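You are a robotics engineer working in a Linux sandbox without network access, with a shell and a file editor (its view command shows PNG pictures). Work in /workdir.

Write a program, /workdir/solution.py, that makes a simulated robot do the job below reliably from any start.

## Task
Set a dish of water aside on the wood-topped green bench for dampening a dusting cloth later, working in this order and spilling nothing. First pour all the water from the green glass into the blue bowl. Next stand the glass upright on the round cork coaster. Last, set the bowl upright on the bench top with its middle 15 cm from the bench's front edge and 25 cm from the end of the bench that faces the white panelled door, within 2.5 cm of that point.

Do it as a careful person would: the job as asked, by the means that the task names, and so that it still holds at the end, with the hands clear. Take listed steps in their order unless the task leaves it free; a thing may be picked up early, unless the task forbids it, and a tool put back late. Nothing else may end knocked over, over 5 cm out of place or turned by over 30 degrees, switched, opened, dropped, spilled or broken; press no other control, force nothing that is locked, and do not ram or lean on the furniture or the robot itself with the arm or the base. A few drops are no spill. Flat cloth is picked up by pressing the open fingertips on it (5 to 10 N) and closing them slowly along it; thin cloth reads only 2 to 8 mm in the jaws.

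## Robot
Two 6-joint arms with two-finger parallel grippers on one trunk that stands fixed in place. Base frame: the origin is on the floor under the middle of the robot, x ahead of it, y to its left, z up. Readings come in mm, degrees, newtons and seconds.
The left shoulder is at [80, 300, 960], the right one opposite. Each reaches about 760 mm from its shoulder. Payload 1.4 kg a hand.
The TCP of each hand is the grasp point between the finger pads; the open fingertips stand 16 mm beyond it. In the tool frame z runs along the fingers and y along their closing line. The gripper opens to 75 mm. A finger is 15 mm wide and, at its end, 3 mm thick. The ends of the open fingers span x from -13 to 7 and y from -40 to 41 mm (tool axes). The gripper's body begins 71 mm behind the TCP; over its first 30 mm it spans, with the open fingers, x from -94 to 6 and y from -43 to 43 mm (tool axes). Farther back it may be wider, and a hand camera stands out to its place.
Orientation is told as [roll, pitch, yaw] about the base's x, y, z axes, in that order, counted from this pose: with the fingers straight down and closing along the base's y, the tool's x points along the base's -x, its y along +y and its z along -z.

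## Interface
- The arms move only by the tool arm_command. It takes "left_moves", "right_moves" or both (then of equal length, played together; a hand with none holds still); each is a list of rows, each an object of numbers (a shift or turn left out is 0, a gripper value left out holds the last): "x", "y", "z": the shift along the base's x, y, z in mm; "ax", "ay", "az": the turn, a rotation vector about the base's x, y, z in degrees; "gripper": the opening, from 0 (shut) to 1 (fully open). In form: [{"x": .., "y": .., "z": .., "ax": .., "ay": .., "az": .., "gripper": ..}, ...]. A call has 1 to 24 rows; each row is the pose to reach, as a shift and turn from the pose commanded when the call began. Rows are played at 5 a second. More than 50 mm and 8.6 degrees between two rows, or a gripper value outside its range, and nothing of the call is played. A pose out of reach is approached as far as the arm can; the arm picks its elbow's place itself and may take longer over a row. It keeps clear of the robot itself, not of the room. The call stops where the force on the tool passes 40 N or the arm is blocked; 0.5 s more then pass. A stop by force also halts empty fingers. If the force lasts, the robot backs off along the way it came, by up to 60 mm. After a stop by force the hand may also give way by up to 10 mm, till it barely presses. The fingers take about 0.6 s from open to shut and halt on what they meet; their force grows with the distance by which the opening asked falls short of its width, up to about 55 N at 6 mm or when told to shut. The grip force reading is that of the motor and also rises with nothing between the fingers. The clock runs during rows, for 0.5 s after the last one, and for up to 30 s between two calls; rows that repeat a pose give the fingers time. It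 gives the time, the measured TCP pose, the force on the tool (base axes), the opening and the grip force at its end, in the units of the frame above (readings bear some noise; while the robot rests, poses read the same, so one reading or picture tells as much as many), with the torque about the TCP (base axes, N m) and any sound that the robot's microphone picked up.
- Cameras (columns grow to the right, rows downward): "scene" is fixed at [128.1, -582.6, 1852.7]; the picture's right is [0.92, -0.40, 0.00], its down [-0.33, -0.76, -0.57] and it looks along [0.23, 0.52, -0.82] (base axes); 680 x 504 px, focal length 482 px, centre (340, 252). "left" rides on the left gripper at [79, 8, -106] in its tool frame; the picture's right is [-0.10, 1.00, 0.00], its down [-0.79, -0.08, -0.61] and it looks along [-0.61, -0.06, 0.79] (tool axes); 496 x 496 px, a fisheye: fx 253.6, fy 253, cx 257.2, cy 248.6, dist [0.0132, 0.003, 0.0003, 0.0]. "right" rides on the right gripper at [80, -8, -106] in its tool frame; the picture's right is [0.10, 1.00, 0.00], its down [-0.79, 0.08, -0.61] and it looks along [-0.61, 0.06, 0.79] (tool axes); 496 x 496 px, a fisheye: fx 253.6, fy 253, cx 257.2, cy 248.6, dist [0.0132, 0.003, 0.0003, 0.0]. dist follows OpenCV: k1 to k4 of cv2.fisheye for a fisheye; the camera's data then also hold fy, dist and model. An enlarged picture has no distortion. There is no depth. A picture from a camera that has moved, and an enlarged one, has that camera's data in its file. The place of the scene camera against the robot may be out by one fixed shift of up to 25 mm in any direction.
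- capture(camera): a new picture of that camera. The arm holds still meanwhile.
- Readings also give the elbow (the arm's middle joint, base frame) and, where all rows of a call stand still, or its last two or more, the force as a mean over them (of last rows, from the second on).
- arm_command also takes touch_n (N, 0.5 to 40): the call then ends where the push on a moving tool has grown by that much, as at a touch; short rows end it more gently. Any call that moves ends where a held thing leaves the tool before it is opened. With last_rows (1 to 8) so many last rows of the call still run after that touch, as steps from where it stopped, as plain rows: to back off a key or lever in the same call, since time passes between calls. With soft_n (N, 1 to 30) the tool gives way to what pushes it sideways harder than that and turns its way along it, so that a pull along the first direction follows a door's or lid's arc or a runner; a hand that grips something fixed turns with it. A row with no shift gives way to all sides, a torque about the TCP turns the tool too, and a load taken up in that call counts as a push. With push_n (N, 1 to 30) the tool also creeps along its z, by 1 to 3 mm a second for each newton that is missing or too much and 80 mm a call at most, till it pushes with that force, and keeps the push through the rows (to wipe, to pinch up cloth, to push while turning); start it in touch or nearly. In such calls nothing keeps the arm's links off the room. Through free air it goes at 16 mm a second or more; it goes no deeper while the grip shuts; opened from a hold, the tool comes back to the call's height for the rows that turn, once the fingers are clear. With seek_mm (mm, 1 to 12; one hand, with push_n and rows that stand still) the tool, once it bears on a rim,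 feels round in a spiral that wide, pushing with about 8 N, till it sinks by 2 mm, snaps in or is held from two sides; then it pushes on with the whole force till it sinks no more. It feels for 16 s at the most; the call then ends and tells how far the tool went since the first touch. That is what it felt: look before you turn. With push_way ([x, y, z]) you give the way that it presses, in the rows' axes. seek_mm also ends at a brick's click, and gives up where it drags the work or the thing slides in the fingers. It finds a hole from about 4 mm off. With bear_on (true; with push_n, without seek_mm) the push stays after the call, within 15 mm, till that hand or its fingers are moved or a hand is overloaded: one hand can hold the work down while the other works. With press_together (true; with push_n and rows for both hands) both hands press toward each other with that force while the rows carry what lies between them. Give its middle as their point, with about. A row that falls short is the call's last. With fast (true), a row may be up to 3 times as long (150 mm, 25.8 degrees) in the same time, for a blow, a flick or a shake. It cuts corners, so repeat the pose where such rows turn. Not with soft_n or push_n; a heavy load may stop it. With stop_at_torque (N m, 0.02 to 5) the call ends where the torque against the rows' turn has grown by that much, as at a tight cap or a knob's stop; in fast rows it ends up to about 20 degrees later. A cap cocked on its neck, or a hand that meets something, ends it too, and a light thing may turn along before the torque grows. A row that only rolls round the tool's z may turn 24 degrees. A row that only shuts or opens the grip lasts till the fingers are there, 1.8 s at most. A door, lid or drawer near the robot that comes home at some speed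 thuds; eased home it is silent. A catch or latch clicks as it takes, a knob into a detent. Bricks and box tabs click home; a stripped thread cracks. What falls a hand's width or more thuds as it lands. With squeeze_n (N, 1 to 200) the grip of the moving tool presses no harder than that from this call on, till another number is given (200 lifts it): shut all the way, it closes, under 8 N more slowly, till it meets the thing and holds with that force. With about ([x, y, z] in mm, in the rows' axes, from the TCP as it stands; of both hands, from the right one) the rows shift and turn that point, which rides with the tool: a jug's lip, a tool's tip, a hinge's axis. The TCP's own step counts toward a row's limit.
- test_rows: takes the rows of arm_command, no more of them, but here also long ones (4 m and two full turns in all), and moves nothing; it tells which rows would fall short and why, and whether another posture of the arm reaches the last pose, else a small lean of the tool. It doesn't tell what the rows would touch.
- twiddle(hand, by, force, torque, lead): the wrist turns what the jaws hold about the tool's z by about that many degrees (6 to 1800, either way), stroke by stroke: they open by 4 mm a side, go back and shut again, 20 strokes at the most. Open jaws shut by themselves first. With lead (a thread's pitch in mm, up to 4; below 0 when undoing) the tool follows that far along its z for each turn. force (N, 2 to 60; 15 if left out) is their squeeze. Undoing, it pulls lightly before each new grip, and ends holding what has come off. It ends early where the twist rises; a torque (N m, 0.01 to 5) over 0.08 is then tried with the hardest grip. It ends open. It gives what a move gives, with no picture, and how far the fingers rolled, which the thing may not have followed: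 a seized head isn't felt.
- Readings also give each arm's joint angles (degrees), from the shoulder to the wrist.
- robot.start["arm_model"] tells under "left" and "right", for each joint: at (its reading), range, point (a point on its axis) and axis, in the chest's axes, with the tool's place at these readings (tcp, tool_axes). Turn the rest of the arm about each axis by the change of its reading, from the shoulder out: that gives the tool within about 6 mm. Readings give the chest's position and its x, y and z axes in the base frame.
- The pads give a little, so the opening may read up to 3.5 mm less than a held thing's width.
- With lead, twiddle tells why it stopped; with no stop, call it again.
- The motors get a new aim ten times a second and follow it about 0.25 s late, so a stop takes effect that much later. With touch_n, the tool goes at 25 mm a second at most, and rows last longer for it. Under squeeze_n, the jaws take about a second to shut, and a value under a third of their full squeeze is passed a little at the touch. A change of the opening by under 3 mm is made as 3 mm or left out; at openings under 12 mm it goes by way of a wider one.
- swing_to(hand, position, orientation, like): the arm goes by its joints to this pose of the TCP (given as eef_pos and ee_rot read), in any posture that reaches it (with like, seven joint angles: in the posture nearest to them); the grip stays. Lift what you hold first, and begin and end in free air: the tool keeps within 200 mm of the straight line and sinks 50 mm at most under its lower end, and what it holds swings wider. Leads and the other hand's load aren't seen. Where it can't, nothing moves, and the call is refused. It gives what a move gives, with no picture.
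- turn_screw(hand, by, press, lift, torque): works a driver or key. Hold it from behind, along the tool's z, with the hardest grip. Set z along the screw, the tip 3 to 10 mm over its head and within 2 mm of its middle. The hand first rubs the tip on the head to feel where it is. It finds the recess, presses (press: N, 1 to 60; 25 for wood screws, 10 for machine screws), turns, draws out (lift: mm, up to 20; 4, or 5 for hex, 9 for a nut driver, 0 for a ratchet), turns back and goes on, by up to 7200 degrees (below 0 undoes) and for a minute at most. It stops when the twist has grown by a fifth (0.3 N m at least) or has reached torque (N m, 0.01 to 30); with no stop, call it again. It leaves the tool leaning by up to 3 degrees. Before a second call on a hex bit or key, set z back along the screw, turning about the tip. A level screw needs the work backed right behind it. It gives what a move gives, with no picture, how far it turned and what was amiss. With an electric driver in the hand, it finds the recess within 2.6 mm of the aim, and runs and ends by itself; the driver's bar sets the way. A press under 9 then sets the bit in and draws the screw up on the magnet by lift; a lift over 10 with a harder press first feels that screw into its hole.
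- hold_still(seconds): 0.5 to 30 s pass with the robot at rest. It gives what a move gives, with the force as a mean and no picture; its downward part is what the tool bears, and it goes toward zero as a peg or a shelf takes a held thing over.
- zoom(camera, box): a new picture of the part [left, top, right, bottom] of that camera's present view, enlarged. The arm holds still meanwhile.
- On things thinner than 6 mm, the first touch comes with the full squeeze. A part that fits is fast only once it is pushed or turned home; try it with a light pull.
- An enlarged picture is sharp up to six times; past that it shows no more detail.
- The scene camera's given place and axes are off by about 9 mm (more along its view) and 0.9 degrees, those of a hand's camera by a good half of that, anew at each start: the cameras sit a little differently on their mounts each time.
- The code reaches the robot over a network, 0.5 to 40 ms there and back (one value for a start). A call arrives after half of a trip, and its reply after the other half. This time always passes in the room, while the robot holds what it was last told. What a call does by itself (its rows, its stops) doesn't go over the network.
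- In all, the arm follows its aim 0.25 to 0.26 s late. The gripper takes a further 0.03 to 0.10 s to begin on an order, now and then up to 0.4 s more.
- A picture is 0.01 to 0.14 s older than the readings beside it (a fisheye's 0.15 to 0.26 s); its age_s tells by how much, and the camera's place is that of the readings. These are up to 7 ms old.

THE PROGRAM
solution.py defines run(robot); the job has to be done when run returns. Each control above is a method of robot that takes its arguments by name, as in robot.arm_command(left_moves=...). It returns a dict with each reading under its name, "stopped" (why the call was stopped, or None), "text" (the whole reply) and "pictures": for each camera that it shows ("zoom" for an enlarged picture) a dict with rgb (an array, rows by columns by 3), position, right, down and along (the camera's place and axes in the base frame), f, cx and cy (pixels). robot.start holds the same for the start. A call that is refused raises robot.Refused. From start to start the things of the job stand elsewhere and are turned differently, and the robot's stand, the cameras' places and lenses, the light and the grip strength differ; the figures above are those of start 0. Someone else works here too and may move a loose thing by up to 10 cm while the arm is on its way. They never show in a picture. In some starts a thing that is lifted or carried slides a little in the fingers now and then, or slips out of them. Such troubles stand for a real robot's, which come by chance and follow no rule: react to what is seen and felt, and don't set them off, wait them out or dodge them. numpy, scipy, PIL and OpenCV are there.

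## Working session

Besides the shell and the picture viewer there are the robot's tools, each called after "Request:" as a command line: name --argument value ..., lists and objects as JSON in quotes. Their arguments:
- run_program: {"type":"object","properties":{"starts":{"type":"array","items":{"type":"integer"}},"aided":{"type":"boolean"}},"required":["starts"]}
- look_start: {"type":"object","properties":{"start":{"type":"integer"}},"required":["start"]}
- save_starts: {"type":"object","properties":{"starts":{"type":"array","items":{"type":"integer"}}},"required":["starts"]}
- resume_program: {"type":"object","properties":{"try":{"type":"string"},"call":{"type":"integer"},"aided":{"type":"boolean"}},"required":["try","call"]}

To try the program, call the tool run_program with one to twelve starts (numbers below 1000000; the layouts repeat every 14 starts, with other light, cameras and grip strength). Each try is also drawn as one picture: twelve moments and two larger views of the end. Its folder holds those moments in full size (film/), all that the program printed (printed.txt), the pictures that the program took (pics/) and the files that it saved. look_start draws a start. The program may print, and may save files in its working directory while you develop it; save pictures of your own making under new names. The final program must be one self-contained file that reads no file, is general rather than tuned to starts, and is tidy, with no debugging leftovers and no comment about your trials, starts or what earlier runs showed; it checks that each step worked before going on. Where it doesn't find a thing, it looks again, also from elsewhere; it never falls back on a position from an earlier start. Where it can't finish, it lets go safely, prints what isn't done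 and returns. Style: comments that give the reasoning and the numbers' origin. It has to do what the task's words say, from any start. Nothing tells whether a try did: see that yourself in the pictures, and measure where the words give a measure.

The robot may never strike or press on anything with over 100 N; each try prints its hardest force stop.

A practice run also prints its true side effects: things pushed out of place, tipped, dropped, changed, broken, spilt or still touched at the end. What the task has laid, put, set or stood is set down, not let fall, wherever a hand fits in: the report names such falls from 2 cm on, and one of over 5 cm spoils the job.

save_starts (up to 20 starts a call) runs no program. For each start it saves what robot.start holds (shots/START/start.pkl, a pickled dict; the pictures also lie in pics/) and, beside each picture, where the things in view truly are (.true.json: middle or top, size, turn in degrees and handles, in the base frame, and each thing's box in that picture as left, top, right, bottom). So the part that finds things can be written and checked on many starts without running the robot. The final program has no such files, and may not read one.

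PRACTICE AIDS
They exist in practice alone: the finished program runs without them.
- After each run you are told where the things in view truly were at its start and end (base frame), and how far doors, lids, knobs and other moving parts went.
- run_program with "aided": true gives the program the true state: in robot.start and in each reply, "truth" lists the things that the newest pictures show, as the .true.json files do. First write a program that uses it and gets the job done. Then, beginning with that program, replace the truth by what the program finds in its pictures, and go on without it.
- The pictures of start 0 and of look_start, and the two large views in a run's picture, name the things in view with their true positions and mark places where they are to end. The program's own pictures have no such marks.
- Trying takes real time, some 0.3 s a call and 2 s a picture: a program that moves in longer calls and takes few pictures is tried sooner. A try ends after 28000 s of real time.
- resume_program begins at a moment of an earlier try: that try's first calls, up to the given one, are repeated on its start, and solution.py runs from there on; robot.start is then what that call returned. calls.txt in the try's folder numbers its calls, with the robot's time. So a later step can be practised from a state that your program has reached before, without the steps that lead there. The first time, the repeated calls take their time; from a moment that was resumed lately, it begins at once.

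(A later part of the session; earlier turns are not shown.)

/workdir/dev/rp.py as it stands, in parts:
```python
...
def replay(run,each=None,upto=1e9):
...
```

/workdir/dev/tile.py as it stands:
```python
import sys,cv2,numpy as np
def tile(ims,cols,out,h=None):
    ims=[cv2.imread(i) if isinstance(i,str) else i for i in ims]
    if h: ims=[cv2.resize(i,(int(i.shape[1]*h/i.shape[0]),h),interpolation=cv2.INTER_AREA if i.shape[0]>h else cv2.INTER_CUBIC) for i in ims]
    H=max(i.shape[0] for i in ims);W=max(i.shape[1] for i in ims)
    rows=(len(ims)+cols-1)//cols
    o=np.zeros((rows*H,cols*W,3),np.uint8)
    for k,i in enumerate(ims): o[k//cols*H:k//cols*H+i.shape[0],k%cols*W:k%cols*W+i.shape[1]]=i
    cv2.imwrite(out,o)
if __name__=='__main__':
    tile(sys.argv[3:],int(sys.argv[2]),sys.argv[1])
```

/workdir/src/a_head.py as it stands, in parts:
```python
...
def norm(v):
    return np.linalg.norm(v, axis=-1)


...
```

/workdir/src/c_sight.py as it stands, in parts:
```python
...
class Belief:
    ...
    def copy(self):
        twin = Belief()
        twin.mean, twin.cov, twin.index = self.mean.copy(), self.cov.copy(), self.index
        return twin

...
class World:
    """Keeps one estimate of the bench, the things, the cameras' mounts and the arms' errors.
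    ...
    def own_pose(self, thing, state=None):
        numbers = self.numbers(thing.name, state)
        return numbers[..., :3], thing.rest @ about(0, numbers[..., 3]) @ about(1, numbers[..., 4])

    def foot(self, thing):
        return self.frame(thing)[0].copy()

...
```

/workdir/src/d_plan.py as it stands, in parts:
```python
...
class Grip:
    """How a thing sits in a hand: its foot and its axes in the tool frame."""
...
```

```bash
cd /workdir; cat src/e_job.py; cat dev/devlog.py
```

```text
# ---------------------------------------------------------------- the job

BOWL_GOAL = (150.0, 250.0)  # bench frame: from the front edge and from the end by the door
HOP = 75.0  # between two looks while a hand is down among the things
GLASS_WEIGHT, BOWL_WEIGHT, WATER_WEIGHT = 2.6, 3.0, 0.7  # first guesses; the arm's sag corrects them


class Job:
    def __init__(self, robot):
        self.link = Link(robot)
        self.left, self.right = Arm(self.link, "left"), Arm(self.link, "right")
        self.world = World(self.link, [self.left, self.right])
        self.planner = Planner(self.world)
        self.grip = None  # how the thing in hand sat there when the present plan was made
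        self.grip_width = 0.0
        self.way_out = -UP  # tool frame
        self.poured = False

    # Looking

    def watch(self, *cameras):
        """Look, and have the plan made anew if it no longer fits what is seen."""
        world = self.world
        before = {thing: world.own_pose(thing)[0].copy() for thing in world.things if thing.known}
        world.look(*cameras)
        log('look', cameras, describe(self))
        if self.grip:
            self.check_hold()
        for thing in world.things:
            if thing.missed and not thing.seen and not thing.holder:
                raise Changed(f"the {thing.name} is gone from its place")
            if thing.known and (thing not in before or norm(world.own_pose(thing)[0] - before[thing]) > 9):
                raise Changed(f"the {thing.name} has moved")

    def look_at(self, arm, target):
        for q in self.planner.views(arm, target)[:4]:
            legs = self.planner.free_route(arm, q)
            if legs:
                for leg in legs:
                    self.go(arm, leg)
                self.world.look("scene", arm.name)
                log('look_at', arm.name, describe(self))
                return True
        return False

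    def find(self, thing):
        """Look from ever new places till the thing is seen: near where it was, then all over the bench."""
        world = self.world
        arms = [arm for arm in (self.left, self.right) if not (self.grip and self.grip.arm is arm)]
        for k, (x, y) in enumerate(np.tile(grid((150, 350), (750, 350, 1000)), (2, 1))):
            if thing.seen:
                return True
            thing.known = thing.known and k < 3
            target = world.foot(thing) if thing.known else world.on_bench(x, y)
            self.look_at(min(arms, key=lambda arm: norm(arm.posture().shoulder - target) + 300 * self.planner.random.random()), target)
        return thing.seen

    def need(self, *things):
        for thing in things:
            if (not thing.known or thing.missed and not thing.seen) and not thing.holder and not self.find(thing):
                raise GiveUp(f"the {thing.name} is nowhere to be seen")

    def survey(self):
        """Find the bench and the things. Views from several postures also tell the arms' errors."""
        world = self.world
        world.look("scene")
        if not world.front_known:
            raise GiveUp("the bench is nowhere to be seen")
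        for arm, along in ((self.left, 800), (self.right, 450), (self.right, 100), (self.left, 450)):
            self.look_at(arm, world.on_bench(200, along))
        if not world.end_known:
            raise GiveUp("the end of the bench is nowhere to be seen")
        self.need(world.glass, world.bowl, world.coaster)
        if not world.can.known:
            self.find(world.can)
        self.planner.blind = False

    # Moving

    def go(self, arm, path, within=8.0):
        """Move, slowly with a load or among the things, and check that the arm got there."""
        path = np.reshape(path, (-1, 6))
        if self.grip and self.grip.arm is arm:
            arm.move(path, 13, 4)
        elif self.planner.low(arm, path).any():
            arm.move(path, 16, 5)
        else:
            arm.move(path)
        first = arm.miss(path[-1])
        if first > 35:
            raise Interrupted("the arm fell short")
        arm.settle(path[-1], within)
        log('go', arm.name, 'miss %.1f -> %.1f' % (first, arm.miss(path[-1])), 'w %.2f' % arm.weight, 'width', arm.width)

    def follow(self, arm, legs):
        """Go along a route; among the things in hops, with a look before each."""
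        for path in legs:
            steps = np.r_[0, norm(np.diff(arm.posture(path).tcp, axis=0))] * self.planner.low(arm, path)
            count = math.ceil(steps.sum() / HOP)
            hops = np.ceil(np.cumsum(steps) / max(steps.sum(), 1) * count - 1e-6)
            for hop in np.split(path, np.flatnonzero(np.diff(hops[1:])) + 2):
                self.go(arm, hop)
                self.watch("scene", arm.name)

    # Holding

    def present_grip(self, thing):
        return Grip(thing.holder, thing, *self.world.own_pose(thing))

    def check_hold(self):
        arm, thing = self.grip.arm, self.grip.thing
        grip = self.present_grip(thing)
        if abs(arm.width - self.grip_width) > 3.5:
            raise Interrupted(f"the {thing.name} has slipped")
        if -grip.foot @ grip.rest[:, 2] > thing.height - 7 or abs(grip.dip - self.grip.dip) > 15:
            raise Interrupted(f"the {thing.name} has slid too far in the fingers")

    def take(self, thing, arm, grips, later_merit):
        """Unless it is held already, lift the thing with the grip that also suits what is to follow."""
        if thing.holder:
            self.grip = self.present_grip(thing)
            return self.grip
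        self.need(thing)
        options = []
        for grip in grips(arm, thing):
            later = later_merit(grip)
            if later > -np.inf:
                options += [(merit + later, grip, spin, way) for merit, spin, way in self.planner.stands(grip, self.world.foot(thing))[:3]]
        for merit, grip, spin, way in sorted(options, key=lambda option: -option[0])[:8]:
            legs = self.planner.free_route(arm, grip.joints(self.world.foot(thing), spin, STANDOFF * way))
            if legs:
                break
        else:
            raise GiveUp(f"the hand cannot get at the {thing.name}")
        log('take', thing.name, 'dip %.0f spin %.0f merit %.0f' % (grip.dip, spin, merit), way, len(legs))
        self.way_out = way
        self.follow(arm, legs)
        # The glass has 5 mm to spare on each side, so the aim is put right twice on the way in.
        for far, near in ((STANDOFF, 35), (35, 0)):
            path = grip.joints(self.world.foot(thing), spin, np.linspace(far, near, 5)[:, None] * way)
            if not joint_room(path).min() > 0:
                raise Changed("the grip is out of reach after all")
            self.go(arm, path[0], within=2)
            self.go(arm, path[1:], within=2)
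            self.watch(arm.name)
        arm.grip(0)
        log('shut', arm.width)
        wall = (58, 69) if thing is self.world.glass else (2, 16)
        if not wall[0] < arm.width < wall[1]:
            raise Interrupted(f"the fingers have missed the {thing.name}")
        foot = self.world.foot(thing)
        self.world.attach(thing, arm, spin)
        self.grip, self.grip_width = self.present_grip(thing), arm.width
        self.lift(foot, spin)
        return self.take(thing, arm, grips, later_merit)

    def lift(self, foot, spin):
        grip, arm = self.grip, self.grip.arm
        is_glass = grip.thing is self.world.glass
        weight = (GLASS_WEIGHT if is_glass else BOWL_WEIGHT) + WATER_WEIGHT * (is_glass != self.poured)
        arm.weight_at = grip.foot + 0.4 * grip.thing.height * grip.rest[:, 2]
        path = grip.joints(foot + np.linspace(0, CARRY_HEIGHT, 9)[1:, None] * UP, spin)
        arm.play(path, weight)
        first = arm.miss(path[-1])
        arm.settle(path[-1], 4)
        log('lift miss %.1f -> %.1f w %.2f' % (first, arm.miss(path[-1]), arm.weight), arm.width)
        self.watch(arm.name, "scene")

    def put_down(self, foot, spin):
        """Stand the held thing at foot, let go of it and draw the hand back."""
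        grip, arm = self.grip, self.grip.arm
        self.go(arm, grip.joints(foot + 6 * UP, spin), within=3)
        # The joints give by over 10 mm a newton. So with the load no longer made up for, the thing
        # surely rests on the surface, and an aim 5 mm too low presses by a mere half newton.
        arm.play(grip.joints(foot + np.linspace(5, -5, 8)[:, None] * UP, spin), weight=0)
        log('down', self.world.foot(grip.thing) - foot, arm.width)
        self.let_go(arm)

    def let_go(self, arm):
        arm.weight, arm.trim = 0.0, np.zeros(6)
        arm.play([arm.q])  # slack, so that the hand doesn't spring away
        if self.grip:
            self.world.detach(self.grip.thing)
            self.grip = None
        arm.grip(JAW_MM)
        if arm.width < JAW_MM - 3:
            raise GiveUp("the fingers don't open")
        posture = arm.posture()
        path = arm.joints_for(posture.tcp + np.linspace(0, STANDOFF, 6)[1:, None] * (posture.axes @ self.way_out), posture.axes)
        self.go(arm, path[joint_room(path) > 0])

    def stand(self, goal):
        """Carry the held thing to the place that goal(grip) names, and leave it there."""
        grip, arm = self.grip, self.grip.arm
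        for _, spin, way, aside in self.places(grip, goal())[:6]:
            legs = self.planner.carry_route(grip, goal() + aside + CARRY_HEIGHT * UP, spin)
            if legs:
                break
        else:
            raise Interrupted(f"held like this, the {grip.thing.name} cannot be brought to its place")
        log('stand', grip.thing.name, 'spin', spin, way, aside, len(legs))
        self.follow(arm, legs)
        self.grip, self.way_out = self.present_grip(grip.thing), way
        self.go(arm, self.grip.joints(goal() + aside + CARRY_HEIGHT * UP, spin), within=3)
        self.put_down(goal() + aside, spin)

    def places(self, grip, goal):
        """As Planner.stands, but at the end of the arm's reach up to 18 mm short of goal."""
        options = []
        for short in (0, 6, 12, 18):
            aside = -short * heading(azimuth_of(goal - grip.arm.posture().shoulder))
            options += [(merit - short, spin, way, aside) for merit, spin, way in self.planner.stands(grip, goal + aside)[:2]]
        return sorted(options, key=lambda option: -option[0])

    def recover(self):
        """After a mishap: put down what is held, right where it is, and get the hands clear."""
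        if self.grip:
            arm, thing = self.grip.arm, self.grip.thing
            foot, axes = self.world.frame(thing)
            if abs(arm.width - self.grip_width) < 3.5:
                self.grip = self.present_grip(thing)
                self.put_down(self.world.ground(foot), azimuth_of(axes[:, 0]))
            else:
                self.let_go(arm)
        for arm in (self.left, self.right):
            if arm.width < JAW_MM - 3:
                self.let_go(arm)
        self.world.look("scene", "left", "right")

    # The steps

    def pour(self):
        world, planner, arm = self.world, self.planner, self.left
        self.need(world.bowl, world.coaster)
        grip = self.take(world.glass, arm, side_grips, lambda grip: best(planner.pours(grip)) + best(self.places(grip, self.on_coaster())))
        for _, azimuth, spin, extra in planner.pours(grip)[:6]:
            start = arm.posture(grip.pouring(world.foot(world.bowl), azimuth, spin, extra, 0.0))
            legs = planner.carry_route(grip, start.tcp + start.axes @ grip.foot, spin)
            if legs:
                break
        else:
            raise Interrupted("held like this, the glass cannot be poured from")
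        log('pour', azimuth, spin, extra, len(legs))
        self.follow(arm, legs)

        def tilted(tilts):
            return self.present_grip(world.glass).pouring(world.foot(world.bowl), azimuth, spin, extra, tilts)

        full, tilt = POUR[-1, 0], 0.0
        empty = min(arm.weight, GLASS_WEIGHT)
        way_back = tilted(np.linspace(0, full, 20))
        try:
            # 3 degrees a row give a calm stream. The last look comes before any water can run.
            arm.play(tilted(np.arange(0, 31, 3.0)))
            arm.settle(tilted(30.0), 4)
            self.watch("scene", "left")
            arm.play(tilted(np.arange(30, 73, 3.0)))
            log('72', arm.miss(tilted(72.0)), describe(self))
            arm.play(tilted(np.linspace(74.5, full, 16)), weight=empty)
            log('112', arm.miss(tilted(full)), describe(self))
            arm.settle(tilted(full), 6)
            self.link.call("hold_still", seconds=3)
            world.look("scene", "left")
            foot, axes = world.frame(world.glass)
            lip = foot + world.glass.height * axes[:, 2] - world.glass.radius * unit(UP - axes[2, 2] * axes[:, 2])
            log('poured', angle_between(axes[:, 2], UP), lip - world.foot(world.bowl), 'w', arm.weight, describe(self))
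            self.poured = angle_between(axes[:, 2], UP) > 100
        finally:
            reached = np.argmin(norm(way_back - arm.q))
            arm.move(way_back[reached::-1], 20, 6)
            arm.settle(way_back[0], 4)
            log('upright w', arm.weight)
        self.watch("scene", "left")
        return self.poured

    def on_coaster(self):
        return self.world.ground(self.world.foot(self.world.coaster))

    def bowl_goal(self):
        return self.world.on_bench(*BOWL_GOAL)

    def bring(self, thing, arm, grips, goal, tolerance):
        """True once the thing has been seen to stand at goal(); else one try at getting it there."""
        if not thing.holder and thing.seen and norm((self.world.foot(thing) - goal())[:2]) < tolerance:
            return True
        self.take(thing, arm, grips, lambda grip: best(self.places(grip, goal())))
        self.stand(goal)
        self.world.look(arm.name)
        self.look_at(arm, goal())
        self.find(thing)
        log('placed', thing.name, self.world.foot(thing) - goal())
        return False

    def stand_glass(self):
        self.need(self.world.coaster)
        return self.bring(self.world.glass, self.left, side_grips, self.on_coaster, 20)

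    def set_bowl(self):
        return self.bring(self.world.bowl, self.right, rim_grips, self.bowl_goal, 12)

    def persist(self, step):
        """Repeat a step till it reports success. Each repeat starts from what is seen then."""
        mishaps = 0
        for _ in range(25):
            try:
                if step():
                    return
            except Changed as change:
                log('CHANGED', change)
            except Interrupted as mishap:
                log('INTERRUPTED', mishap)
                mishaps += 1
                self.recover()
                if mishaps > 6:
                    raise GiveUp(str(mishap))
        raise GiveUp("it did not come right in many tries")


def best(options):
    return options[0][0] if options else -np.inf


def run(robot):
    job = Job(robot)
    steps = [("pouring the water into the bowl", job.pour),
             ("standing the glass on the coaster", job.stand_glass),
             ("setting the bowl at its place", job.set_bowl)]
    try:
        job.survey()
        while steps:
            job.persist(steps[0][1])
            steps.pop(0)
        print("Done: the water is in the bowl, the glass on the coaster and the bowl at its place.")
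    except (GiveUp, Interrupted, robot.Refused) as reason:
        print(f"Not done: {', '.join(name for name, _ in steps)}; {reason}.")
        try:
            job.recover()
        except (GiveUp, Interrupted, robot.Refused) as reason:
            print(f"The hands could not be cleared; {reason}.")

import pickle, time
np.set_printoptions(precision=1,suppress=True,linewidth=220)
NAMES={'glass':'water glass','bowl':'stoneware bowl','can':'empty can','coaster':'cork coaster'}
TRUTH={}; CALLS=[]
def log(*a): print(len(CALLS)-1,*a)
def describe(job):
    w=job.world; out=''
    for t in w.things:
        if not t.known: out+=f' {t.name[:3]}?'; continue
        f,ax=w.frame(t); out+=f' {t.name[:3]}{"+" if t.seen else "!" if t.missed else "-"}'
        T=TRUTH.get(NAMES[t.name])
        if T and 'centre' in T: out+=str(f+ax[:,2]*{'glass':65,'bowl':31,'can':61,'coaster':3}[t.name]-T['centre']).replace('  ',' ').replace('[ ','[')
        else: out+=str(f.round())
        if t.holder:
            g=job.present_grip(t); out+=' H(h %.1f dip %.1f z %.1f tilt %.1f)'%(-g.foot@g.rest[:,2],g.dip,f[2]-900,angle_between(ax[:,2],UP))
    return out
class Logged:
    def __init__(s,robot):
        s._r=robot; s.start=robot.start; s.Refused=robot.Refused; s.note('start',{},robot.start)
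    def note(s,name,kw,r):
        CALLS.append((name,kw,r))
        for t in r.get('truth') or []: TRUTH[t['name']]=t
        if r.get('stopped'): log('STOP',r['stopped'])
        for l in r.get('text','').split('\n'):
            if any(k in l for k in ('sound','reach','short','thud')): log('TEXT',l[:200])
    def __getattr__(s,name):
        def f(**kw):
            r=getattr(s._r,name)(**kw); s.note(name,kw,r); return r
        return f
_run=run
def run(robot):
    L=Logged(robot); t=time.process_time()
    try: _run(L)
    finally:
        pickle.dump(CALLS,open('log.pkl','wb')); print('cpu %.0f'%(time.process_time()-t),'pictures',sum(c[0]=='capture' for c in CALLS))
```

```bash
cd /workdir/dev; for f in rp.py v.py chk.py hs.py mv.py mock.py m2.py; do echo "#### $f"; cat $f; done
```

```text
#### rp.py
"""perception-only replay: rp.py RUN call call ... -> tmp/a.png"""
import pickle,sys,time,os
for f in ('a_head','b_arm','c_sight','d_plan'): exec(open(f'/workdir/src/{f}.py').read())
from tile import tile
np.set_printoptions(precision=1,suppress=True,linewidth=200)
NAMES={'glass':'water glass','bowl':'stoneware bowl','can':'empty can','coaster':'cork coaster'}
class Fake:
    def __init__(s,log): s.start=log[0][2]; s.queue=[]
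    def capture(s,camera): return s.queue.pop(0)
def drawing(world,view,pic,k=2):
    im=cv2.resize(pic['rgb'][...,::-1].copy(),None,fx=k,fy=k)
    d=cv2.resize(world.depths(view,None),None,fx=k,fy=k,interpolation=cv2.INTER_NEAREST)
    im[cv2.Canny((d<5e3).astype(np.uint8)*255,50,100)>0]=(255,0,255)
    for body,rays,normals,off,pts in world.edges.values():
        for u,n,r in zip(view.pixels(rays),view.pixels(rays+normals*np.nan_to_num(off)[:,None]/view.focus[0]) if len(rays) else [],off):
            f=lambda u:tuple(((u+.5)*k-.5).round().astype(int))
            cv2.circle(im,f(u),2,(0,255,0) if abs(r)<1 else (0,0,255),-1); cv2.line(im,f(u),f(n),(0,255,255),1)
    return im
def replay(run,each=None,upto=1e9):
    log=pickle.load(open(f'/workdir/runs/{run}/log.pkl','rb')); robot=Fake(log); link=Link(robot); arms=[Arm(link,'left'),Arm(link,'right')]; world=World(link,arms)
    T={}; study=world.study; state={}
    def spy(view):
        study(view); k=state['k']; state['k']+=1
        for t in log[k][2].get('truth') or []: T[t['name']]=t
        if each: each(k,world,T,view,log[k][2]['pictures'][view.camera])
    world.study=spy; k=1
    while k<min(len(log),upto+1):
        n,kw,r=log[k]
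        if n=='capture':
            j=k
            while j<len(log) and log[j][0]=='capture' and log[j][1]['camera'] not in [log[i][1]['camera'] for i in range(k,j)]: j+=1
            robot.queue=[log[i][2] for i in range(k,j)]; state['k']=k; world.look(*[log[i][1]['camera'] for i in range(k,j)]); k=j; continue
        if 'left_eef_pos' in r:
            link.readings=r
            for a in arms:
                g=[m.get('gripper') for m in kw.get(a.name+'_moves',[])]; t=world.glass if a.side>0 else world.bowl
                if g and g[0]==0: world.attach(t,a,0.)
                if g and g[0]==1 and t.holder: world.detach(t)
        k+=1
    return world,T
def line(k,w,T,view):
    out=f'{k} {view.camera[:3]}'
    for t in w.things:
        if not t.known: out+=f' {t.name[:3]}?'; continue
        f,ax=w.frame(t); out+=f' {t.name[:3]}{"+" if t.seen else "!" if t.missed else "-"}'
        U=T.get(NAMES[t.name])
        out+=str(f+ax[:,2]*{'glass':65,'bowl':31,'can':61,'coaster':3}[t.name]-U['centre'] if U else f.round()).replace('  ',' ').replace('[ ','[')
        if t.holder:
            g=Grip(t.holder,t,*w.own_pose(t)); out+=' H(h %.1f dip %.1f z %.1f tilt %.1f w %.1f)'%(-g.foot@g.rest[:,2],g.dip,f[2]-900,angle_between(ax[:,2],UP),t.holder.width)
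    return out
if __name__=='__main__':
    ks=[int(a) for a in sys.argv[2:]]; ims=[]
    def each(k,w,T,view,pic):
        if k in ks: ims.append(drawing(w,view,pic))
        if not ks or min(ks)-4<=k: print(line(k,w,T,view))
    replay(sys.argv[1],each,max(ks) if ks else 1e9)
    if ims: tile(ims,2,'/workdir/tmp/a.png',h=800)
#### v.py
"""v.py RUN:call,call RUN:call -> tmp/a.png with fit and colour map; optional name of map by env MAP"""
from rp import *
from multiprocessing import Pool
def one(arg):
    run,ks=arg.split(':'); ks=[int(k) for k in ks.split(',')]; ims=[]
    def each(k,w,T,view,pic):
        if k in ks:
            ims.append(drawing(w,view,pic)); print(run,line(k,w,T,view))
            if os.environ.get('MAP'): ims.append(cv2.cvtColor(cv2.resize((np.nan_to_num(view.maps[os.environ['MAP']])*255).clip(0,255).astype(np.uint8),None,fx=2,fy=2),cv2.COLOR_GRAY2BGR))
    replay(run,each,max(ks)); return ims
if __name__=='__main__':
    tile(sum(Pool(2).map(one,sys.argv[1:]),[]),2,'/workdir/tmp/a.png',h=700)
#### chk.py
"""replay logs; report looks with errors or misses, and search score statistics"""
from rp import *
orig=World.search; rec=[]
def search(self,view,thing,prior):
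    self.debug=None; r=orig(self,view,thing,prior)
    if self.debug is not None: rec.append((thing,self.debug))
    return r
World.search=search
for run in sys.argv[1:]:
    worst=[0]; low={}; sup={}
    def each(k,w,T,view,pic):
        E={}
        for t in w.things:
            U=T.get(NAMES[t.name])
            if t.known and U:
                f,ax=w.frame(t); E[t]=f+ax[:,2]*{'glass':65,'bowl':31,'can':61,'coaster':3}[t.name]-U['centre']
        m=np.median(list(E.values()),0) if E else 0
        bad=[t for t in E if norm(E[t]-m)>6 and t.seen]+[t for t in w.things if t.missed and not t.seen]
        if bad: print(run,line(k,w,T,view))
        for t,(feet,score,share) in rec:
            if t.holder or t not in E: continue
            d=norm((feet-w.foot(t)+E[t]-m)[:,:2]); near=d<20
            if share[np.argmin(d)]>.7: low.setdefault(t.name,[]).append((score[near].max(),k))
            low.setdefault(t.name+' false',[]).append((-(score[d>45].max(initial=0)-.5-.45*max(score[near].max(initial=0),(1-share[np.argmin(d)])/2)),k))
        for t,v in w.stats[0].items():
            if isinstance(t,Thing): sup.setdefault(t.name+('H' if t.holder else ''),[]).append(v)
        if w.stats[1] and k>2: print(run,k,view.camera,'moved',[(t.name,round(w.stats[0][t],2)) for t in w.stats[1]])
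        rec.clear()
    replay(run,each)
    print(run,{n:['%.2f@%d'%v for v in sorted(v)[:2]] for n,v in low.items()})
    print(run,'support',{n:np.percentile(v,[0,10,50]).round(2).tolist() for n,v in sup.items()})
#### hs.py
"""held-thing slip test: hs.py RUN k [k..]"""
from rp import *
rng=np.random.default_rng(0)
look=World.look; ims=[]
search=World.search
def s2(w,view,thing,prior):
    r=search(w,view,thing,prior)
    if thing.holder and view.camera==thing.holder.name:
        feet,score,share=w.debug; Z['s']='best %.2f share %.2f mid %.2f start %.0f'%(score.max(),share[np.argmax(score)],score[len(score)//2],norm(w.own_pose(thing)[0]-Z.get('ref',0)))
    return r
World.search=s2
def trial(w,*cams):
    robot=w.link.robot; queue=list(robot.queue); study=w.study
    saved=w.belief.copy(),dict(w.last_q),[t.known for t in w.things]
    k=Z['k']+1
    def restore():
        w.belief=saved[0].copy(); w.last_q=dict(saved[1]); robot.queue=list(queue)
    def st(view):
        World.study(w,view)
        if view.camera!='scene': Z['im']=drawing(w,view,[q for q in queue if view.camera in q['pictures']][0]['pictures'][view.camera]); Z['st']=w.stats
    w.study=st
    for t in w.things:
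        if t.holder and (k in KS or not KS):
            look(w,*cams); ref=Z['ref']=w.own_pose(t)[0].copy(); rax=w.own_pose(t)[1][:,2]; line_=''
            if KS: print(k,'ref',Z['s'],Z['st'][0].get(t)); ims.append(Z['im'])
            for a,d in ((10,0),(-10,0),(0,10),(18,-8),(-18,5)):
                restore(); i=w.belief.index[t.name]; foot,rest=w.own_pose(t)
                S=about(1,a); tilt=(S@rest)[:,2]@t.rest
                w.belief.mean[i]=np.r_[S@(foot+d*rest[:,2]),-math.degrees(math.atan2(tilt[1],tilt[2])),math.degrees(math.asin(tilt[0]))]
                look(w,*cams); e=norm(w.own_pose(t)[0]-ref); line_+=' %4.1f/%4.1f'%(e,angle_between(rax,w.own_pose(t)[1][:,2]))
                if KS: print(a,d,'err %.1f'%e,Z['s'],Z['st'][0].get(t),t in Z['st'][1]); ims.append(Z['im'])
            print(run,k,t.name,line_)
    restore(); w.study=study; look(w,*cams)
World.look=trial
run=sys.argv[1]; KS=[int(a) for a in sys.argv[2:]]; Z={'k':0}
def each(k,*a): Z['k']=k
replay(run,each,max(KS)+5 if KS else 160)
if ims: tile(ims[:6],3,'/workdir/tmp/a.png',h=660)
#### mv.py
"""perturb the belief before each look and see whether the look finds the thing again"""
from rp import *
rng=np.random.default_rng(int(os.environ.get('SEED',0)))
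look=World.look; out={}
def trial(w,*cams):
    robot=w.link.robot; queue=list(robot.queue); study=w.study
    saved=w.belief.copy(),dict(w.last_q),[t.known for t in w.things]
    k=Z['k']+1
    def restore():
        w.belief=saved[0].copy(); w.last_q=dict(saved[1]); robot.queue=list(queue)
        for t,kn in zip(w.things,saved[2]): t.known=kn
    w.study=lambda view: World.study(w,view)
    if k>14:
        look(w,*cams); ref={t:(w.own_pose(t)[0].copy(),w.own_pose(t)[1][:,2].copy()) for t in w.things}
        for t in w.things:
            restore(); i=w.belief.index[t.name]
            if t.holder:
                foot,rest=w.own_pose(t); a=rng.choice([-1,1])*rng.uniform(5,20); d=rng.uniform(-12,12)
                S=about(1,a); tilt=(S@rest)[:,2]@t.rest
                w.belief.mean[i]=np.r_[S@(foot+d*rest[:,2]),-math.degrees(math.atan2(tilt[1],tilt[2])),math.degrees(math.asin(tilt[0]))]
            else:
                if t.flat and norm(w.foot(t)-w.foot(w.glass))<30 and not w.glass.holder: continue
                for _ in range(30):
                    d=heading(rng.uniform(0,360))*rng.uniform(20,100); p=w.foot(t)+d
                    if w.in_bench(p)[0]>30 and all(norm((p-w.foot(o))[:2])>t.radius+o.radius for o in w.things if o is not t): break
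                else: continue
                w.belief.mean[i[:3]]+=d
            before=w.own_pose(t)[0].copy()
            look(w,*cams); e=norm(w.own_pose(t)[0]-ref[t][0]); others=max(norm(w.own_pose(o)[0]-ref[o][0]) for o in w.things if o is not t)
            c='.' if e<(4 if t.holder else 8) else 'm' if t.missed and not t.seen else '-' if norm(w.own_pose(t)[0]-before)<9 else 'X'
            if t.holder and c!='.': c='h'
            if c in 'Xh' or others>7: print(run,k,cams,t.name,c,'err %.0f was %.0f others %.0f'%(e,norm(before-ref[t][0]),others),t.seen)
            out.setdefault(t.name,{})[k]=c if not t.holder or c!='.' else ','
        restore()
    w.study=study; look(w,*cams)
World.look=trial
for run in sys.argv[1:]:
    out={}; Z={'k':0}
    def each(k,*a): Z['k']=k
    replay(run,each,int(os.environ.get('UPTO',165)))
    ks=sorted({k for v in out.values() for k in v}); print(run,ks)
    for n,v in out.items(): print('%8s'%n,''.join(v.get(k,' ') for k in ks))
#### mock.py
import pickle,sys,time
for f in ('a_head','b_arm','c_sight','d_plan'): exec(open(f'/workdir/src/{f}.py').read())
np.set_printoptions(precision=1,suppress=True,linewidth=200)
LAY=[((541,76),(403,-113),(613,265),(450,311),(617,380)),((691,61),(543,-2),(559,257),(542,390),(767,380)),((377,123),(445,-15),(614,307),(450,330),(617,430)),((466,451),(499,61),(749,375),(500,575),(667,430)),((678,111),(576,-154),(814,300),(600,340),(767,280)),((441,124),(448,-25),(596,338),(377,390),(617,380)),((443,70),(474,-108),(579,219),(388,390),(617,380)),((439,242),(446,-119),(611,170),(450,444),(617,380)),((501,396),(480,46),(626,533),(450,560),(617,480)),((510,307),(454,151),(698,429),(500,568),(667,480)),((430,264),(496,111),(726,269),(500,493),(667,430)),((676,105),(540,-113),(808,206),(600,307),(767,380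)),((512,271),(613,-19),(784,256),(600,485),(767,380)),((388,299),(483,55),(630,332),(450,530),(617,380))]
START=pickle.load(open('/workdir/shots/0/start.pkl','rb'))
class Fake:
    start=START
def setq(arm,q):
    m=arm.side; r=dict(arm.link.readings); r[arm.name+'_joint angles']=[-m*q[0],q[1],0,q[2],q[3],m*q[4]+90,-m*q[5]]; arm.link.readings=r
def cam_q(side,cam,yaw,dip,roll=0):
    R=tool_axes(yaw,dip)@about(2,roll); return joints_for(side,np.array(cam)-R@[79,8*side,-106],R)
def put(w,t,p):
    t.known=True; t.holder=None; t.rest=np.eye(3); w.belief.reset(t.name,[p[0],p[1],p[2] if len(p)>2 else 900,0,0],STANDING_FOUND)
def make(k,shift=(0,0,0)):
    link=Link(Fake); arms=[Arm(link,'left'),Arm(link,'right')]; w=World(link,arms); L=LAY[k]
    w.belief.reset('bench',(L[4][0]-290,L[4][1]-860,0),(1,1,1))
    for t,p in zip((w.glass,w.bowl,w.coaster,w.can),L): put(w,t,p)
    for a in arms: a.shift=np.array(shift,float); w.belief.mean[w.belief.index[a.name][6:]]=shift
    setq(arms[0],cam_q(1,(215,290,1215),-22,50)); setq(arms[1],cam_q(-1,(215,-300,1215),8,50))
    return w,arms,Planner(w)
if __name__=='__main__':
    for k in range(14):
        w,(l,r),p=make(k,(float(sys.argv[1]),0,0)); t=time.time(); print('L',k)
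        for g in side_grips(l,w.glass):
            a=p.stands(g,w.foot(w.glass)); b=p.pours(g); C=w.ground(w.foot(w.coaster)); 
            for off in (0,6,12,18):
                c=p.stands(g,C-off*heading(azimuth_of(C-[60,300,0])))
                if c: break
            f=lambda a:'%4.0f %4.0f %3.0f'%(a[0][0],a[0][1],np.degrees(np.arcsin(-a[0][2][0]))) if a else '-'*13
            print('  dip %2.0f pick %s | pour %s | place %s off %d'%(g.dip,f(a),np.array(b[0]).round() if b else None,f(c),off))
#### m2.py
from mock import *
for k in range(14):
    w,(l,r),p=make(k); t=time.time(); out=''
    for a,y in ((l,800),(r,100),(l,450),(r,450)):
        q=p.views(a,w.on_bench(200,y))[0]; legs=p.free_route(a,q); setq(a,q); P=a.posture(); out+=' %s %.0f/%.0f %d'%(P.tcp.round(),azimuth_of(P.axes[:,2]),np.degrees(np.arcsin(-P.axes[2,2])),len(legs or []))
    p.blind=False
    print(k,out,[round(p.pours(g)[0][0]) if p.pours(g) else None for g in side_grips(l,w.glass)])
```

```bash
cd /workdir/dev; export OMP_NUM_THREADS=1; (timeout 500 python3 rp.py 009_start4 > ../tmp/r4.txt 2>&1 &) ; timeout 500 python3 rp.py 008_start0 > ../tmp/r0.txt 2>&1; sleep 15; grep -h "bow.\[[^]]*\] H" ../tmp/r0.txt ../tmp/r4.txt | cut -c1-200
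```

```text
109 rig gla-[6.2 -6.2 -0.5] bow+[6. -2.5 -0.7] H(h 51.1 dip 36.3 z 25.3 tilt 1.2 w 7.8) can-[6.8 -5.  0. ] coa-[6. -5.3 -0.1]
110 sce gla+[6.3 -6.1 -0.5] bow+[5.8 -3.1 -0.9] H(h 51.1 dip 36.3 z 25.1 tilt 1.0 w 7.8) can+[6.8 -5. -0. ] coa+[6.1 -5.3 -0.1]
112 sce gla+[6.3 -6.1 -0.5] bow+[4.5 -4.1 -0.5] H(h 50.4 dip 35.9 z 26.5 tilt 0.7 w 7.8) can+[6.8 -5.1 -0. ] coa+[6. -5.3 -0.1]
113 rig gla+[6.3 -6.1 -0.5] bow+[12.4 -5.1 2.6] H(h 47.0 dip 53.7 z 31.2 tilt 18.0 w 7.8) can+[6.8 -5.1 -0. ] coa+[6. -5.3 -0.1]
115 sce gla+[6.3 -6.1 -0.5] bow+[8.3 -5.8 3.8] H(h 46.0 dip 52.2 z 30.0 tilt 16.4 w 7.8) can+[6.8 -5.1 -0. ] coa+[6. -5.3 -0.1]
116 rig gla+[6.3 -6.1 -0.5] bow+[8.1 -6.1 4. ] H(h 46.0 dip 52.4 z 30.3 tilt 16.5 w 7.8) can+[6.8 -5.1 0. ] coa+[6. -5.3 -0.1]
137 rig gla-[-1.1 -1.7 -0.5] bow+[2.1 2.4 0.1] H(h 47.3 dip 37.4 z 21.1 tilt 1.3 w 9.1) can-[-0.5 -2.  0. ] coa-[-1.3 -2.3 -0.1]
138 sce gla+[-1.1 -1.7 -0.5] bow+[1.6 2.1 0.3] H(h 47.1 dip 37.7 z 21.3 tilt 1.6 w 9.1) can+[-0.5 -2. -0. ] coa+[-1.3 -2.3 -0.1]
140 sce gla+[-1. -1.7 -0.5] bow+[0.8 1. -0.9] H(h 47.9 dip 37.5 z 26.1 tilt 1.2 w 9.1) can+[-0.5 -2. -0. ] coa+[-1.3 -2.3 -0.1]
141 rig gla+[-1. -1.7 -0.5] bow+[0.6 1.2 -0.5] H(h 47.6 dip 37.7 z 26.5 tilt 1.5 w 9.1) can+[-0.5 -2. -0. ] coa+[-1.3 -2.3 -0.1]
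143 sce gla+[-1. -1.7 -0.5] bow+[0.7 1.3 -1. ] H(h 47.8 dip 38.6 z 26.0 tilt 2.3 w 9.1) can+[-0.5 -2. -0. ] coa+[-1.3 -2.3 -0.1]
144 rig gla+[-1. -1.7 -0.5] bow+[0.3 1.5 -0.4] H(h 47.4 dip 38.1 z 26.6 tilt 2.0 w 9.1) can+[-0.5 -2.  0. ] coa+[-1.3 -2.3 -0.1]
146 sce gla+[-1. -1.7 -0.5] bow+[-0.6 -0.7 -0.9] H(h 47.8 dip 38.1 z 29.1 tilt 2.1 w 9.1) can+[-0.5 -2. -0. ] coa+[-1.2 -2.3 -0.1]
147 rig gla+[-1. -1.7 -0.5] bow+[1.1 -1.1 3.8] H(h 42.4 dip 49.2 z 34.5 tilt 13.0 w 9.1) can+[-0.5 -2. -0. ] coa+[-1.2 -2.3 -0.1]
```

```bash
cd /workdir/dev; export OMP_NUM_THREADS=1; timeout 500 python3 v.py 008_start0:109,113 009_start4:144,147
```

```text
008_start0 109 rig gla-[6.2 -6.2 -0.5] bow+[6. -2.5 -0.7] H(h 51.1 dip 36.3 z 25.3 tilt 1.2 w 7.8) can-[6.8 -5.  0. ] coa-[6. -5.3 -0.1]
008_start0 113 rig gla+[6.3 -6.1 -0.5] bow+[12.4 -5.1 2.6] H(h 47.0 dip 53.7 z 31.2 tilt 18.0 w 7.8) can+[6.8 -5.1 -0. ] coa+[6. -5.3 -0.1]
009_start4 144 rig gla+[-1. -1.7 -0.5] bow+[0.3 1.5 -0.4] H(h 47.4 dip 38.1 z 26.6 tilt 2.0 w 9.1) can+[-0.5 -2.  0. ] coa+[-1.3 -2.3 -0.1]
009_start4 147 rig gla+[-1. -1.7 -0.5] bow+[1.1 -1.1 3.8] H(h 42.4 dip 49.2 z 34.5 tilt 13.0 w 9.1) can+[-0.5 -2. -0. ] coa+[-1.2 -2.3 -0.1]
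```

View /workdir/tmp/a.png

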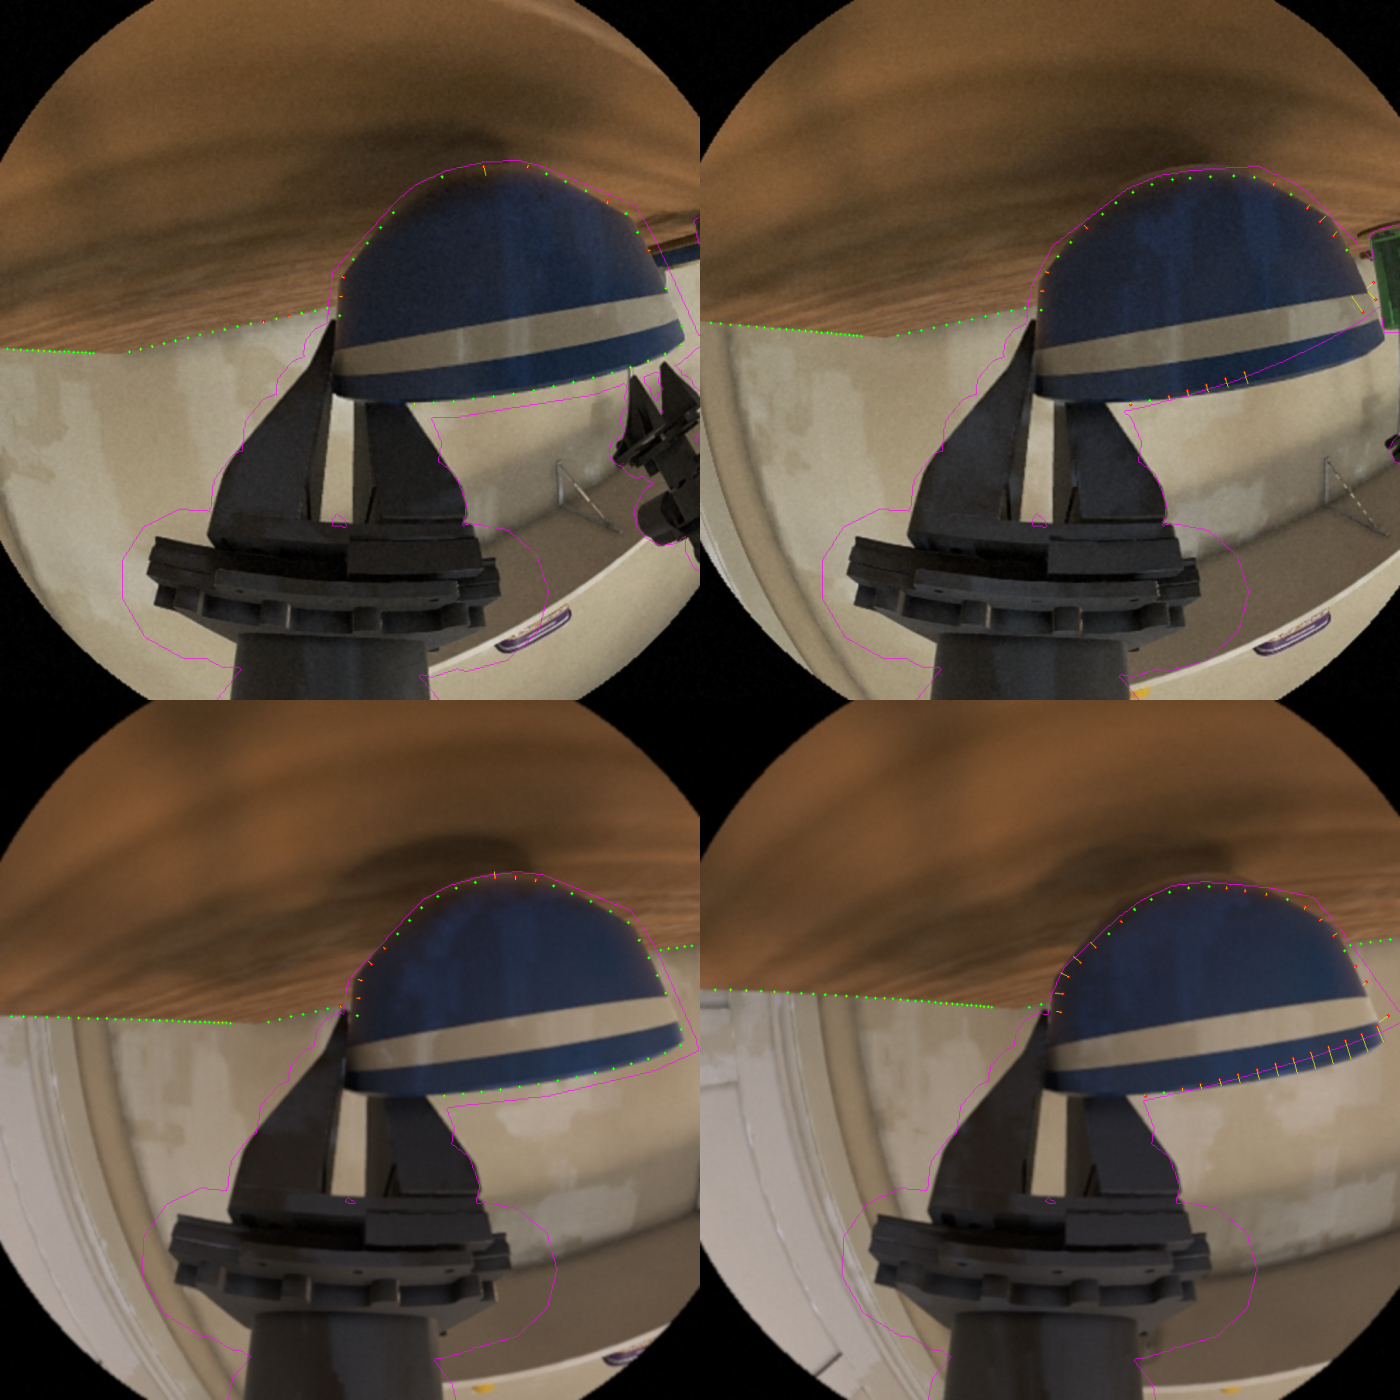

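```bash
cd /workdir/dev; export OMP_NUM_THREADS=1; cat > hb.py <<'E'
from rp import *
from multiprocessing import Pool
search=World.search
def s2(w,view,thing,prior):
    b=w.own_pose(thing)[0].copy()
    r=search(w,view,thing,prior)
    if thing.holder and view.camera==thing.holder.name:
        feet,score,share=w.debug; Z['s']='best %.2f share %.2f mid %.2f/%.2f jump %.0f'%(score.max(),share[np.argmax(score)],score[len(score)//2],share[len(score)//2],norm(w.own_pose(thing)[0]-b))
    return r
World.search=s2; Z={}
def one(run):
    out=[]
    def each(k,w,T,view,pic):
        for t in w.things:
            if t.holder and t.holder.name==view.camera:
                g=Grip(t.holder,t,*w.own_pose(t)); out.append('%s %d %s %s sup %.2f %s h %.1f dip %.1f'%(run,k,t.name,Z['s'],w.stats[0].get(t,-1),'MOVED' if t in w.stats[1] else '',-g.foot@g.rest[:,2],g.dip))
    replay(run,each); return out
if __name__=='__main__':
    for o in Pool(2).map(one,sys.argv[1:]): print('\n'.join(o))
E
time python3 hb.py 008_start0 009_start4 009_start3 009_start8
```

```text
008_start0 36 glass best 1.00 share 0.67 mid 0.75/0.58 jump 9 sup 0.50  h 77.0 dip 20.7
008_start0 40 glass best 1.00 share 0.67 mid 0.72/0.58 jump 17 sup 0.50  h 77.1 dip 21.7
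008_start0 43 glass best 1.00 share 0.62 mid 0.72/0.54 jump 7 sup 0.50  h 76.9 dip 22.8
008_start0 47 glass best 1.00 share 0.62 mid 0.66/0.54 jump 12 sup 0.50  h 76.7 dip 21.4
008_start0 52 glass best 0.99 share 0.62 mid 0.72/0.54 jump 6 sup 0.48  h 76.9 dip 21.8
008_start0 56 glass best 1.00 share 0.67 mid 0.70/0.54 jump 30 sup 0.52  h 76.8 dip 22.8
008_start0 59 glass best 1.00 share 0.67 mid 0.68/0.54 jump 30 sup 0.48  h 76.6 dip 23.5
008_start0 62 glass best 1.00 share 0.67 mid 0.69/0.54 jump 9 sup 0.50  h 76.7 dip 23.2
008_start0 65 glass best 1.00 share 0.67 mid 0.82/0.54 jump 19 sup 0.48  h 75.8 dip 25.4
008_start0 68 glass best 1.00 share 0.67 mid 0.69/0.54 jump 21 sup 0.48  h 75.3 dip 25.8
008_start0 71 glass best 1.00 share 0.62 mid 0.83/0.54 jump 31 sup 0.46  h 72.6 dip 27.9
008_start0 74 glass best 1.00 share 0.62 mid 0.81/0.54 jump 31 sup 0.50  h 72.3 dip 27.5
008_start0 109 bowl best 0.99 share 0.71 mid 0.52/0.75 jump 25 sup 0.69  h 51.1 dip 36.3
008_start0 113 bowl best 1.00 share 0.67 mid 0.56/0.75 jump 14 sup 0.44 MOVED h 47.0 dip 53.7
008_start0 116 bowl best 1.00 share 0.62 mid 0.45/0.71 jump 10 sup 0.44  h 46.0 dip 52.4
009_start4 45 glass best 1.00 share 0.67 mid 0.63/0.62 jump 48 sup 0.79  h 103.5 dip 1.6
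009_start4 50 glass best 1.00 share 0.67 mid 0.69/0.67 jump 21 sup 0.75  h 103.4 dip 0.8
009_start4 53 glass best 1.00 share 0.67 mid 0.69/0.67 jump 48 sup 0.79  h 103.3 dip 1.2
009_start4 56 glass best 1.00 share 0.67 mid 0.69/0.67 jump 21 sup 0.77  h 103.2 dip 0.3
009_start4 61 glass best 1.00 share 0.67 mid 0.69/0.67 jump 37 sup 0.75  h 103.3 dip 1.1
009_start4 66 glass best 1.00 share 0.75 mid 0.68/0.67 jump 44 sup 0.73  h 104.0 dip 2.1
009_start4 70 glass best 1.00 share 0.67 mid 0.69/0.67 jump 38 sup 0.77  h 103.5 dip 2.1
009_start4 74 glass best 1.00 share 0.67 mid 0.69/0.67 jump 21 sup 0.79  h 103.5 dip 1.9
009_start4 77 glass best 1.00 share 0.67 mid 0.69/0.67 jump 58 sup 0.77  h 103.5 dip 1.3
009_start4 80 glass best 1.00 share 0.67 mid 0.69/0.67 jump 59 sup 0.79  h 103.4 dip 0.7
009_start4 84 glass best 1.00 share 0.67 mid 0.69/0.67 jump 48 sup 0.79  h 103.4 dip 0.8
009_start4 87 glass best 1.00 share 0.67 mid 0.69/0.67 jump 37 sup 0.67  h 103.5 dip 1.6
009_start4 93 glass best 1.00 share 0.67 mid 0.65/0.67 jump 21 sup 0.77  h 103.5 dip 0.9
009_start4 137 bowl best 1.00 share 0.79 mid 0.52/0.75 jump 19 sup 0.75  h 47.3 dip 37.4
009_start4 141 bowl best 0.98 share 0.75 mid 0.48/0.75 jump 30 sup 0.75  h 47.6 dip 37.7
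009_start4 144 bowl best 0.97 share 0.62 mid 0.43/0.75 jump 7 sup 0.69  h 47.4 dip 38.1
009_start4 147 bowl best 1.00 share 0.62 mid 0.39/0.75 jump 9 sup 0.42 MOVED h 42.4 dip 49.2
009_start3 43 glass best 1.00 share 0.67 mid 0.66/0.62 jump 50 sup 0.71  h 94.6 dip 7.7
009_start3 47 glass best 1.00 share 0.67 mid 0.69/0.67 jump 55 sup 0.69  h 94.8 dip 9.6
009_start3 50 glass best 1.00 share 0.67 mid 0.66/0.62 jump 60 sup 0.71  h 95.0 dip 9.1
009_start3 53 glass best 1.00 share 0.67 mid 0.69/0.67 jump 50 sup 0.67  h 94.7 dip 8.5
009_start3 56 glass best 1.00 share 0.67 mid 0.68/0.67 jump 50 sup 0.69  h 94.9 dip 8.0
009_start3 59 glass best 1.00 share 0.67 mid 0.73/0.67 jump 60 sup 0.69  h 95.0 dip 7.6
009_start3 64 glass best 1.00 share 0.62 mid 0.51/0.62 jump 16 sup 0.69  h 95.0 dip 10.9
009_start3 68 glass best 1.00 share 0.67 mid 0.72/0.67 jump 35 sup 0.67  h 95.1 dip 9.1
009_start3 71 glass best 1.00 share 0.67 mid 0.69/0.67 jump 55 sup 0.69  h 95.0 dip 9.2
009_start3 74 glass best 1.00 share 0.67 mid 0.69/0.67 jump 44 sup 0.71  h 94.5 dip 9.3
009_start3 77 glass best 1.00 share 0.67 mid 0.69/0.67 jump 35 sup 0.71  h 94.3 dip 8.8
009_start3 80 glass best 1.00 share 0.67 mid 0.69/0.67 jump 35 sup 0.69  h 94.3 dip 8.8
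009_start3 83 glass best 1.00 share 0.67 mid 0.69/0.67 jump 30 sup 0.62  h 94.2 dip 8.7
009_start3 128 bowl best 0.98 share 0.71 mid 0.71/0.67 jump 10 sup 0.73  h 47.2 dip 42.1
009_start3 132 bowl best 1.00 share 0.71 mid 0.70/0.67 jump 22 sup 0.71 MOVED h 47.7 dip 42.5
009_start3 135 bowl best 1.00 share 0.71 mid 0.88/0.71 jump 0 sup 0.75  h 49.0 dip 43.3
009_start3 138 bowl best 0.99 share 0.71 mid 0.90/0.71 jump 0 sup 0.75  h 49.4 dip 43.5
009_start3 141 bowl best 1.00 share 0.71 mid 0.87/0.67 jump 13 sup 0.77  h 49.2 dip 43.4
009_start3 144 bowl best 1.00 share 0.71 mid 0.85/0.67 jump 13 sup 0.79  h 49.0 dip 43.2
009_start3 147 bowl best 1.00 share 0.71 mid 0.81/0.67 jump 12 sup 0.77  h 48.6 dip 42.9
009_start3 150 bowl best 1.00 share 0.71 mid 0.81/0.67 jump 12 sup 0.79  h 48.4 dip 42.8
009_start3 153 bowl best 1.00 share 0.71 mid 0.81/0.67 jump 10 sup 0.79  h 48.2 dip 42.6
009_start3 156 bowl best 1.00 share 0.71 mid 0.84/0.67 jump 13 sup 0.79  h 48.4 dip 42.9
009_start8 40 glass best 0.99 share 0.67 mid 0.56/0.58 jump 44 sup 0.69  h 103.0 dip 3.1
009_start8 44 glass best 0.98 share 0.67 mid 0.56/0.58 jump 55 sup 0.69  h 103.6 dip 4.9
009_start8 47 glass best 0.97 share 0.58 mid 0.56/0.58 jump 32 sup 0.69  h 103.3 dip 4.7
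009_start8 50 glass best 1.00 share 0.67 mid 0.56/0.58 jump 44 sup 0.69  h 103.9 dip 5.0
009_start8 53 glass best 1.00 share 0.67 mid 0.60/0.58 jump 44 sup 0.69  h 103.8 dip 4.6
009_start8 56 glass best 1.00 share 0.67 mid 0.62/0.58 jump 45 sup 0.71  h 104.4 dip 3.0
009_start8 61 glass best 0.97 share 0.58 mid 0.63/0.58 jump 6 sup 0.77  h 104.5 dip 9.3
009_start8 64 glass best 1.00 share 0.62 mid 0.63/0.58 jump 55 sup 0.75  h 104.7 dip 8.7
009_start8 67 glass best 1.00 share 0.62 mid 0.62/0.58 jump 55 sup 0.73  h 104.2 dip 8.9
009_start8 70 glass best 1.00 share 0.75 mid 0.62/0.58 jump 54 sup 0.79  h 103.2 dip 8.8
009_start8 73 glass best 1.00 share 0.75 mid 0.60/0.58 jump 54 sup 0.77  h 103.2 dip 8.5
009_start8 76 glass best 1.00 share 0.67 mid 0.56/0.58 jump 54 sup 0.71  h 103.4 dip 8.3
009_start8 79 glass best 1.00 share 0.75 mid 0.56/0.58 jump 54 sup 0.77  h 103.2 dip 8.1
009_start8 82 glass best 0.92 share 0.58 mid 0.55/0.58 jump 7 sup 0.73  h 103.4 dip 8.6
009_start8 202 bowl best 0.98 share 0.79 mid 0.55/0.75 jump 13 sup 0.48 MOVED h 47.7 dip 48.3
009_start8 206 bowl best 1.00 share 0.62 mid 0.54/0.75 jump 16 sup 0.40 MOVED h 45.4 dip 46.5
009_start8 209 bowl best 0.98 share 0.67 mid 0.40/0.67 jump 10 sup 0.44  h 45.7 dip 46.4
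009_start8 212 bowl best 1.00 share 0.67 mid 0.45/0.67 jump 8 sup 0.48  h 45.8 dip 46.5
real	1m24.216s
user	2m28.404s
sys	0m3.794s
```

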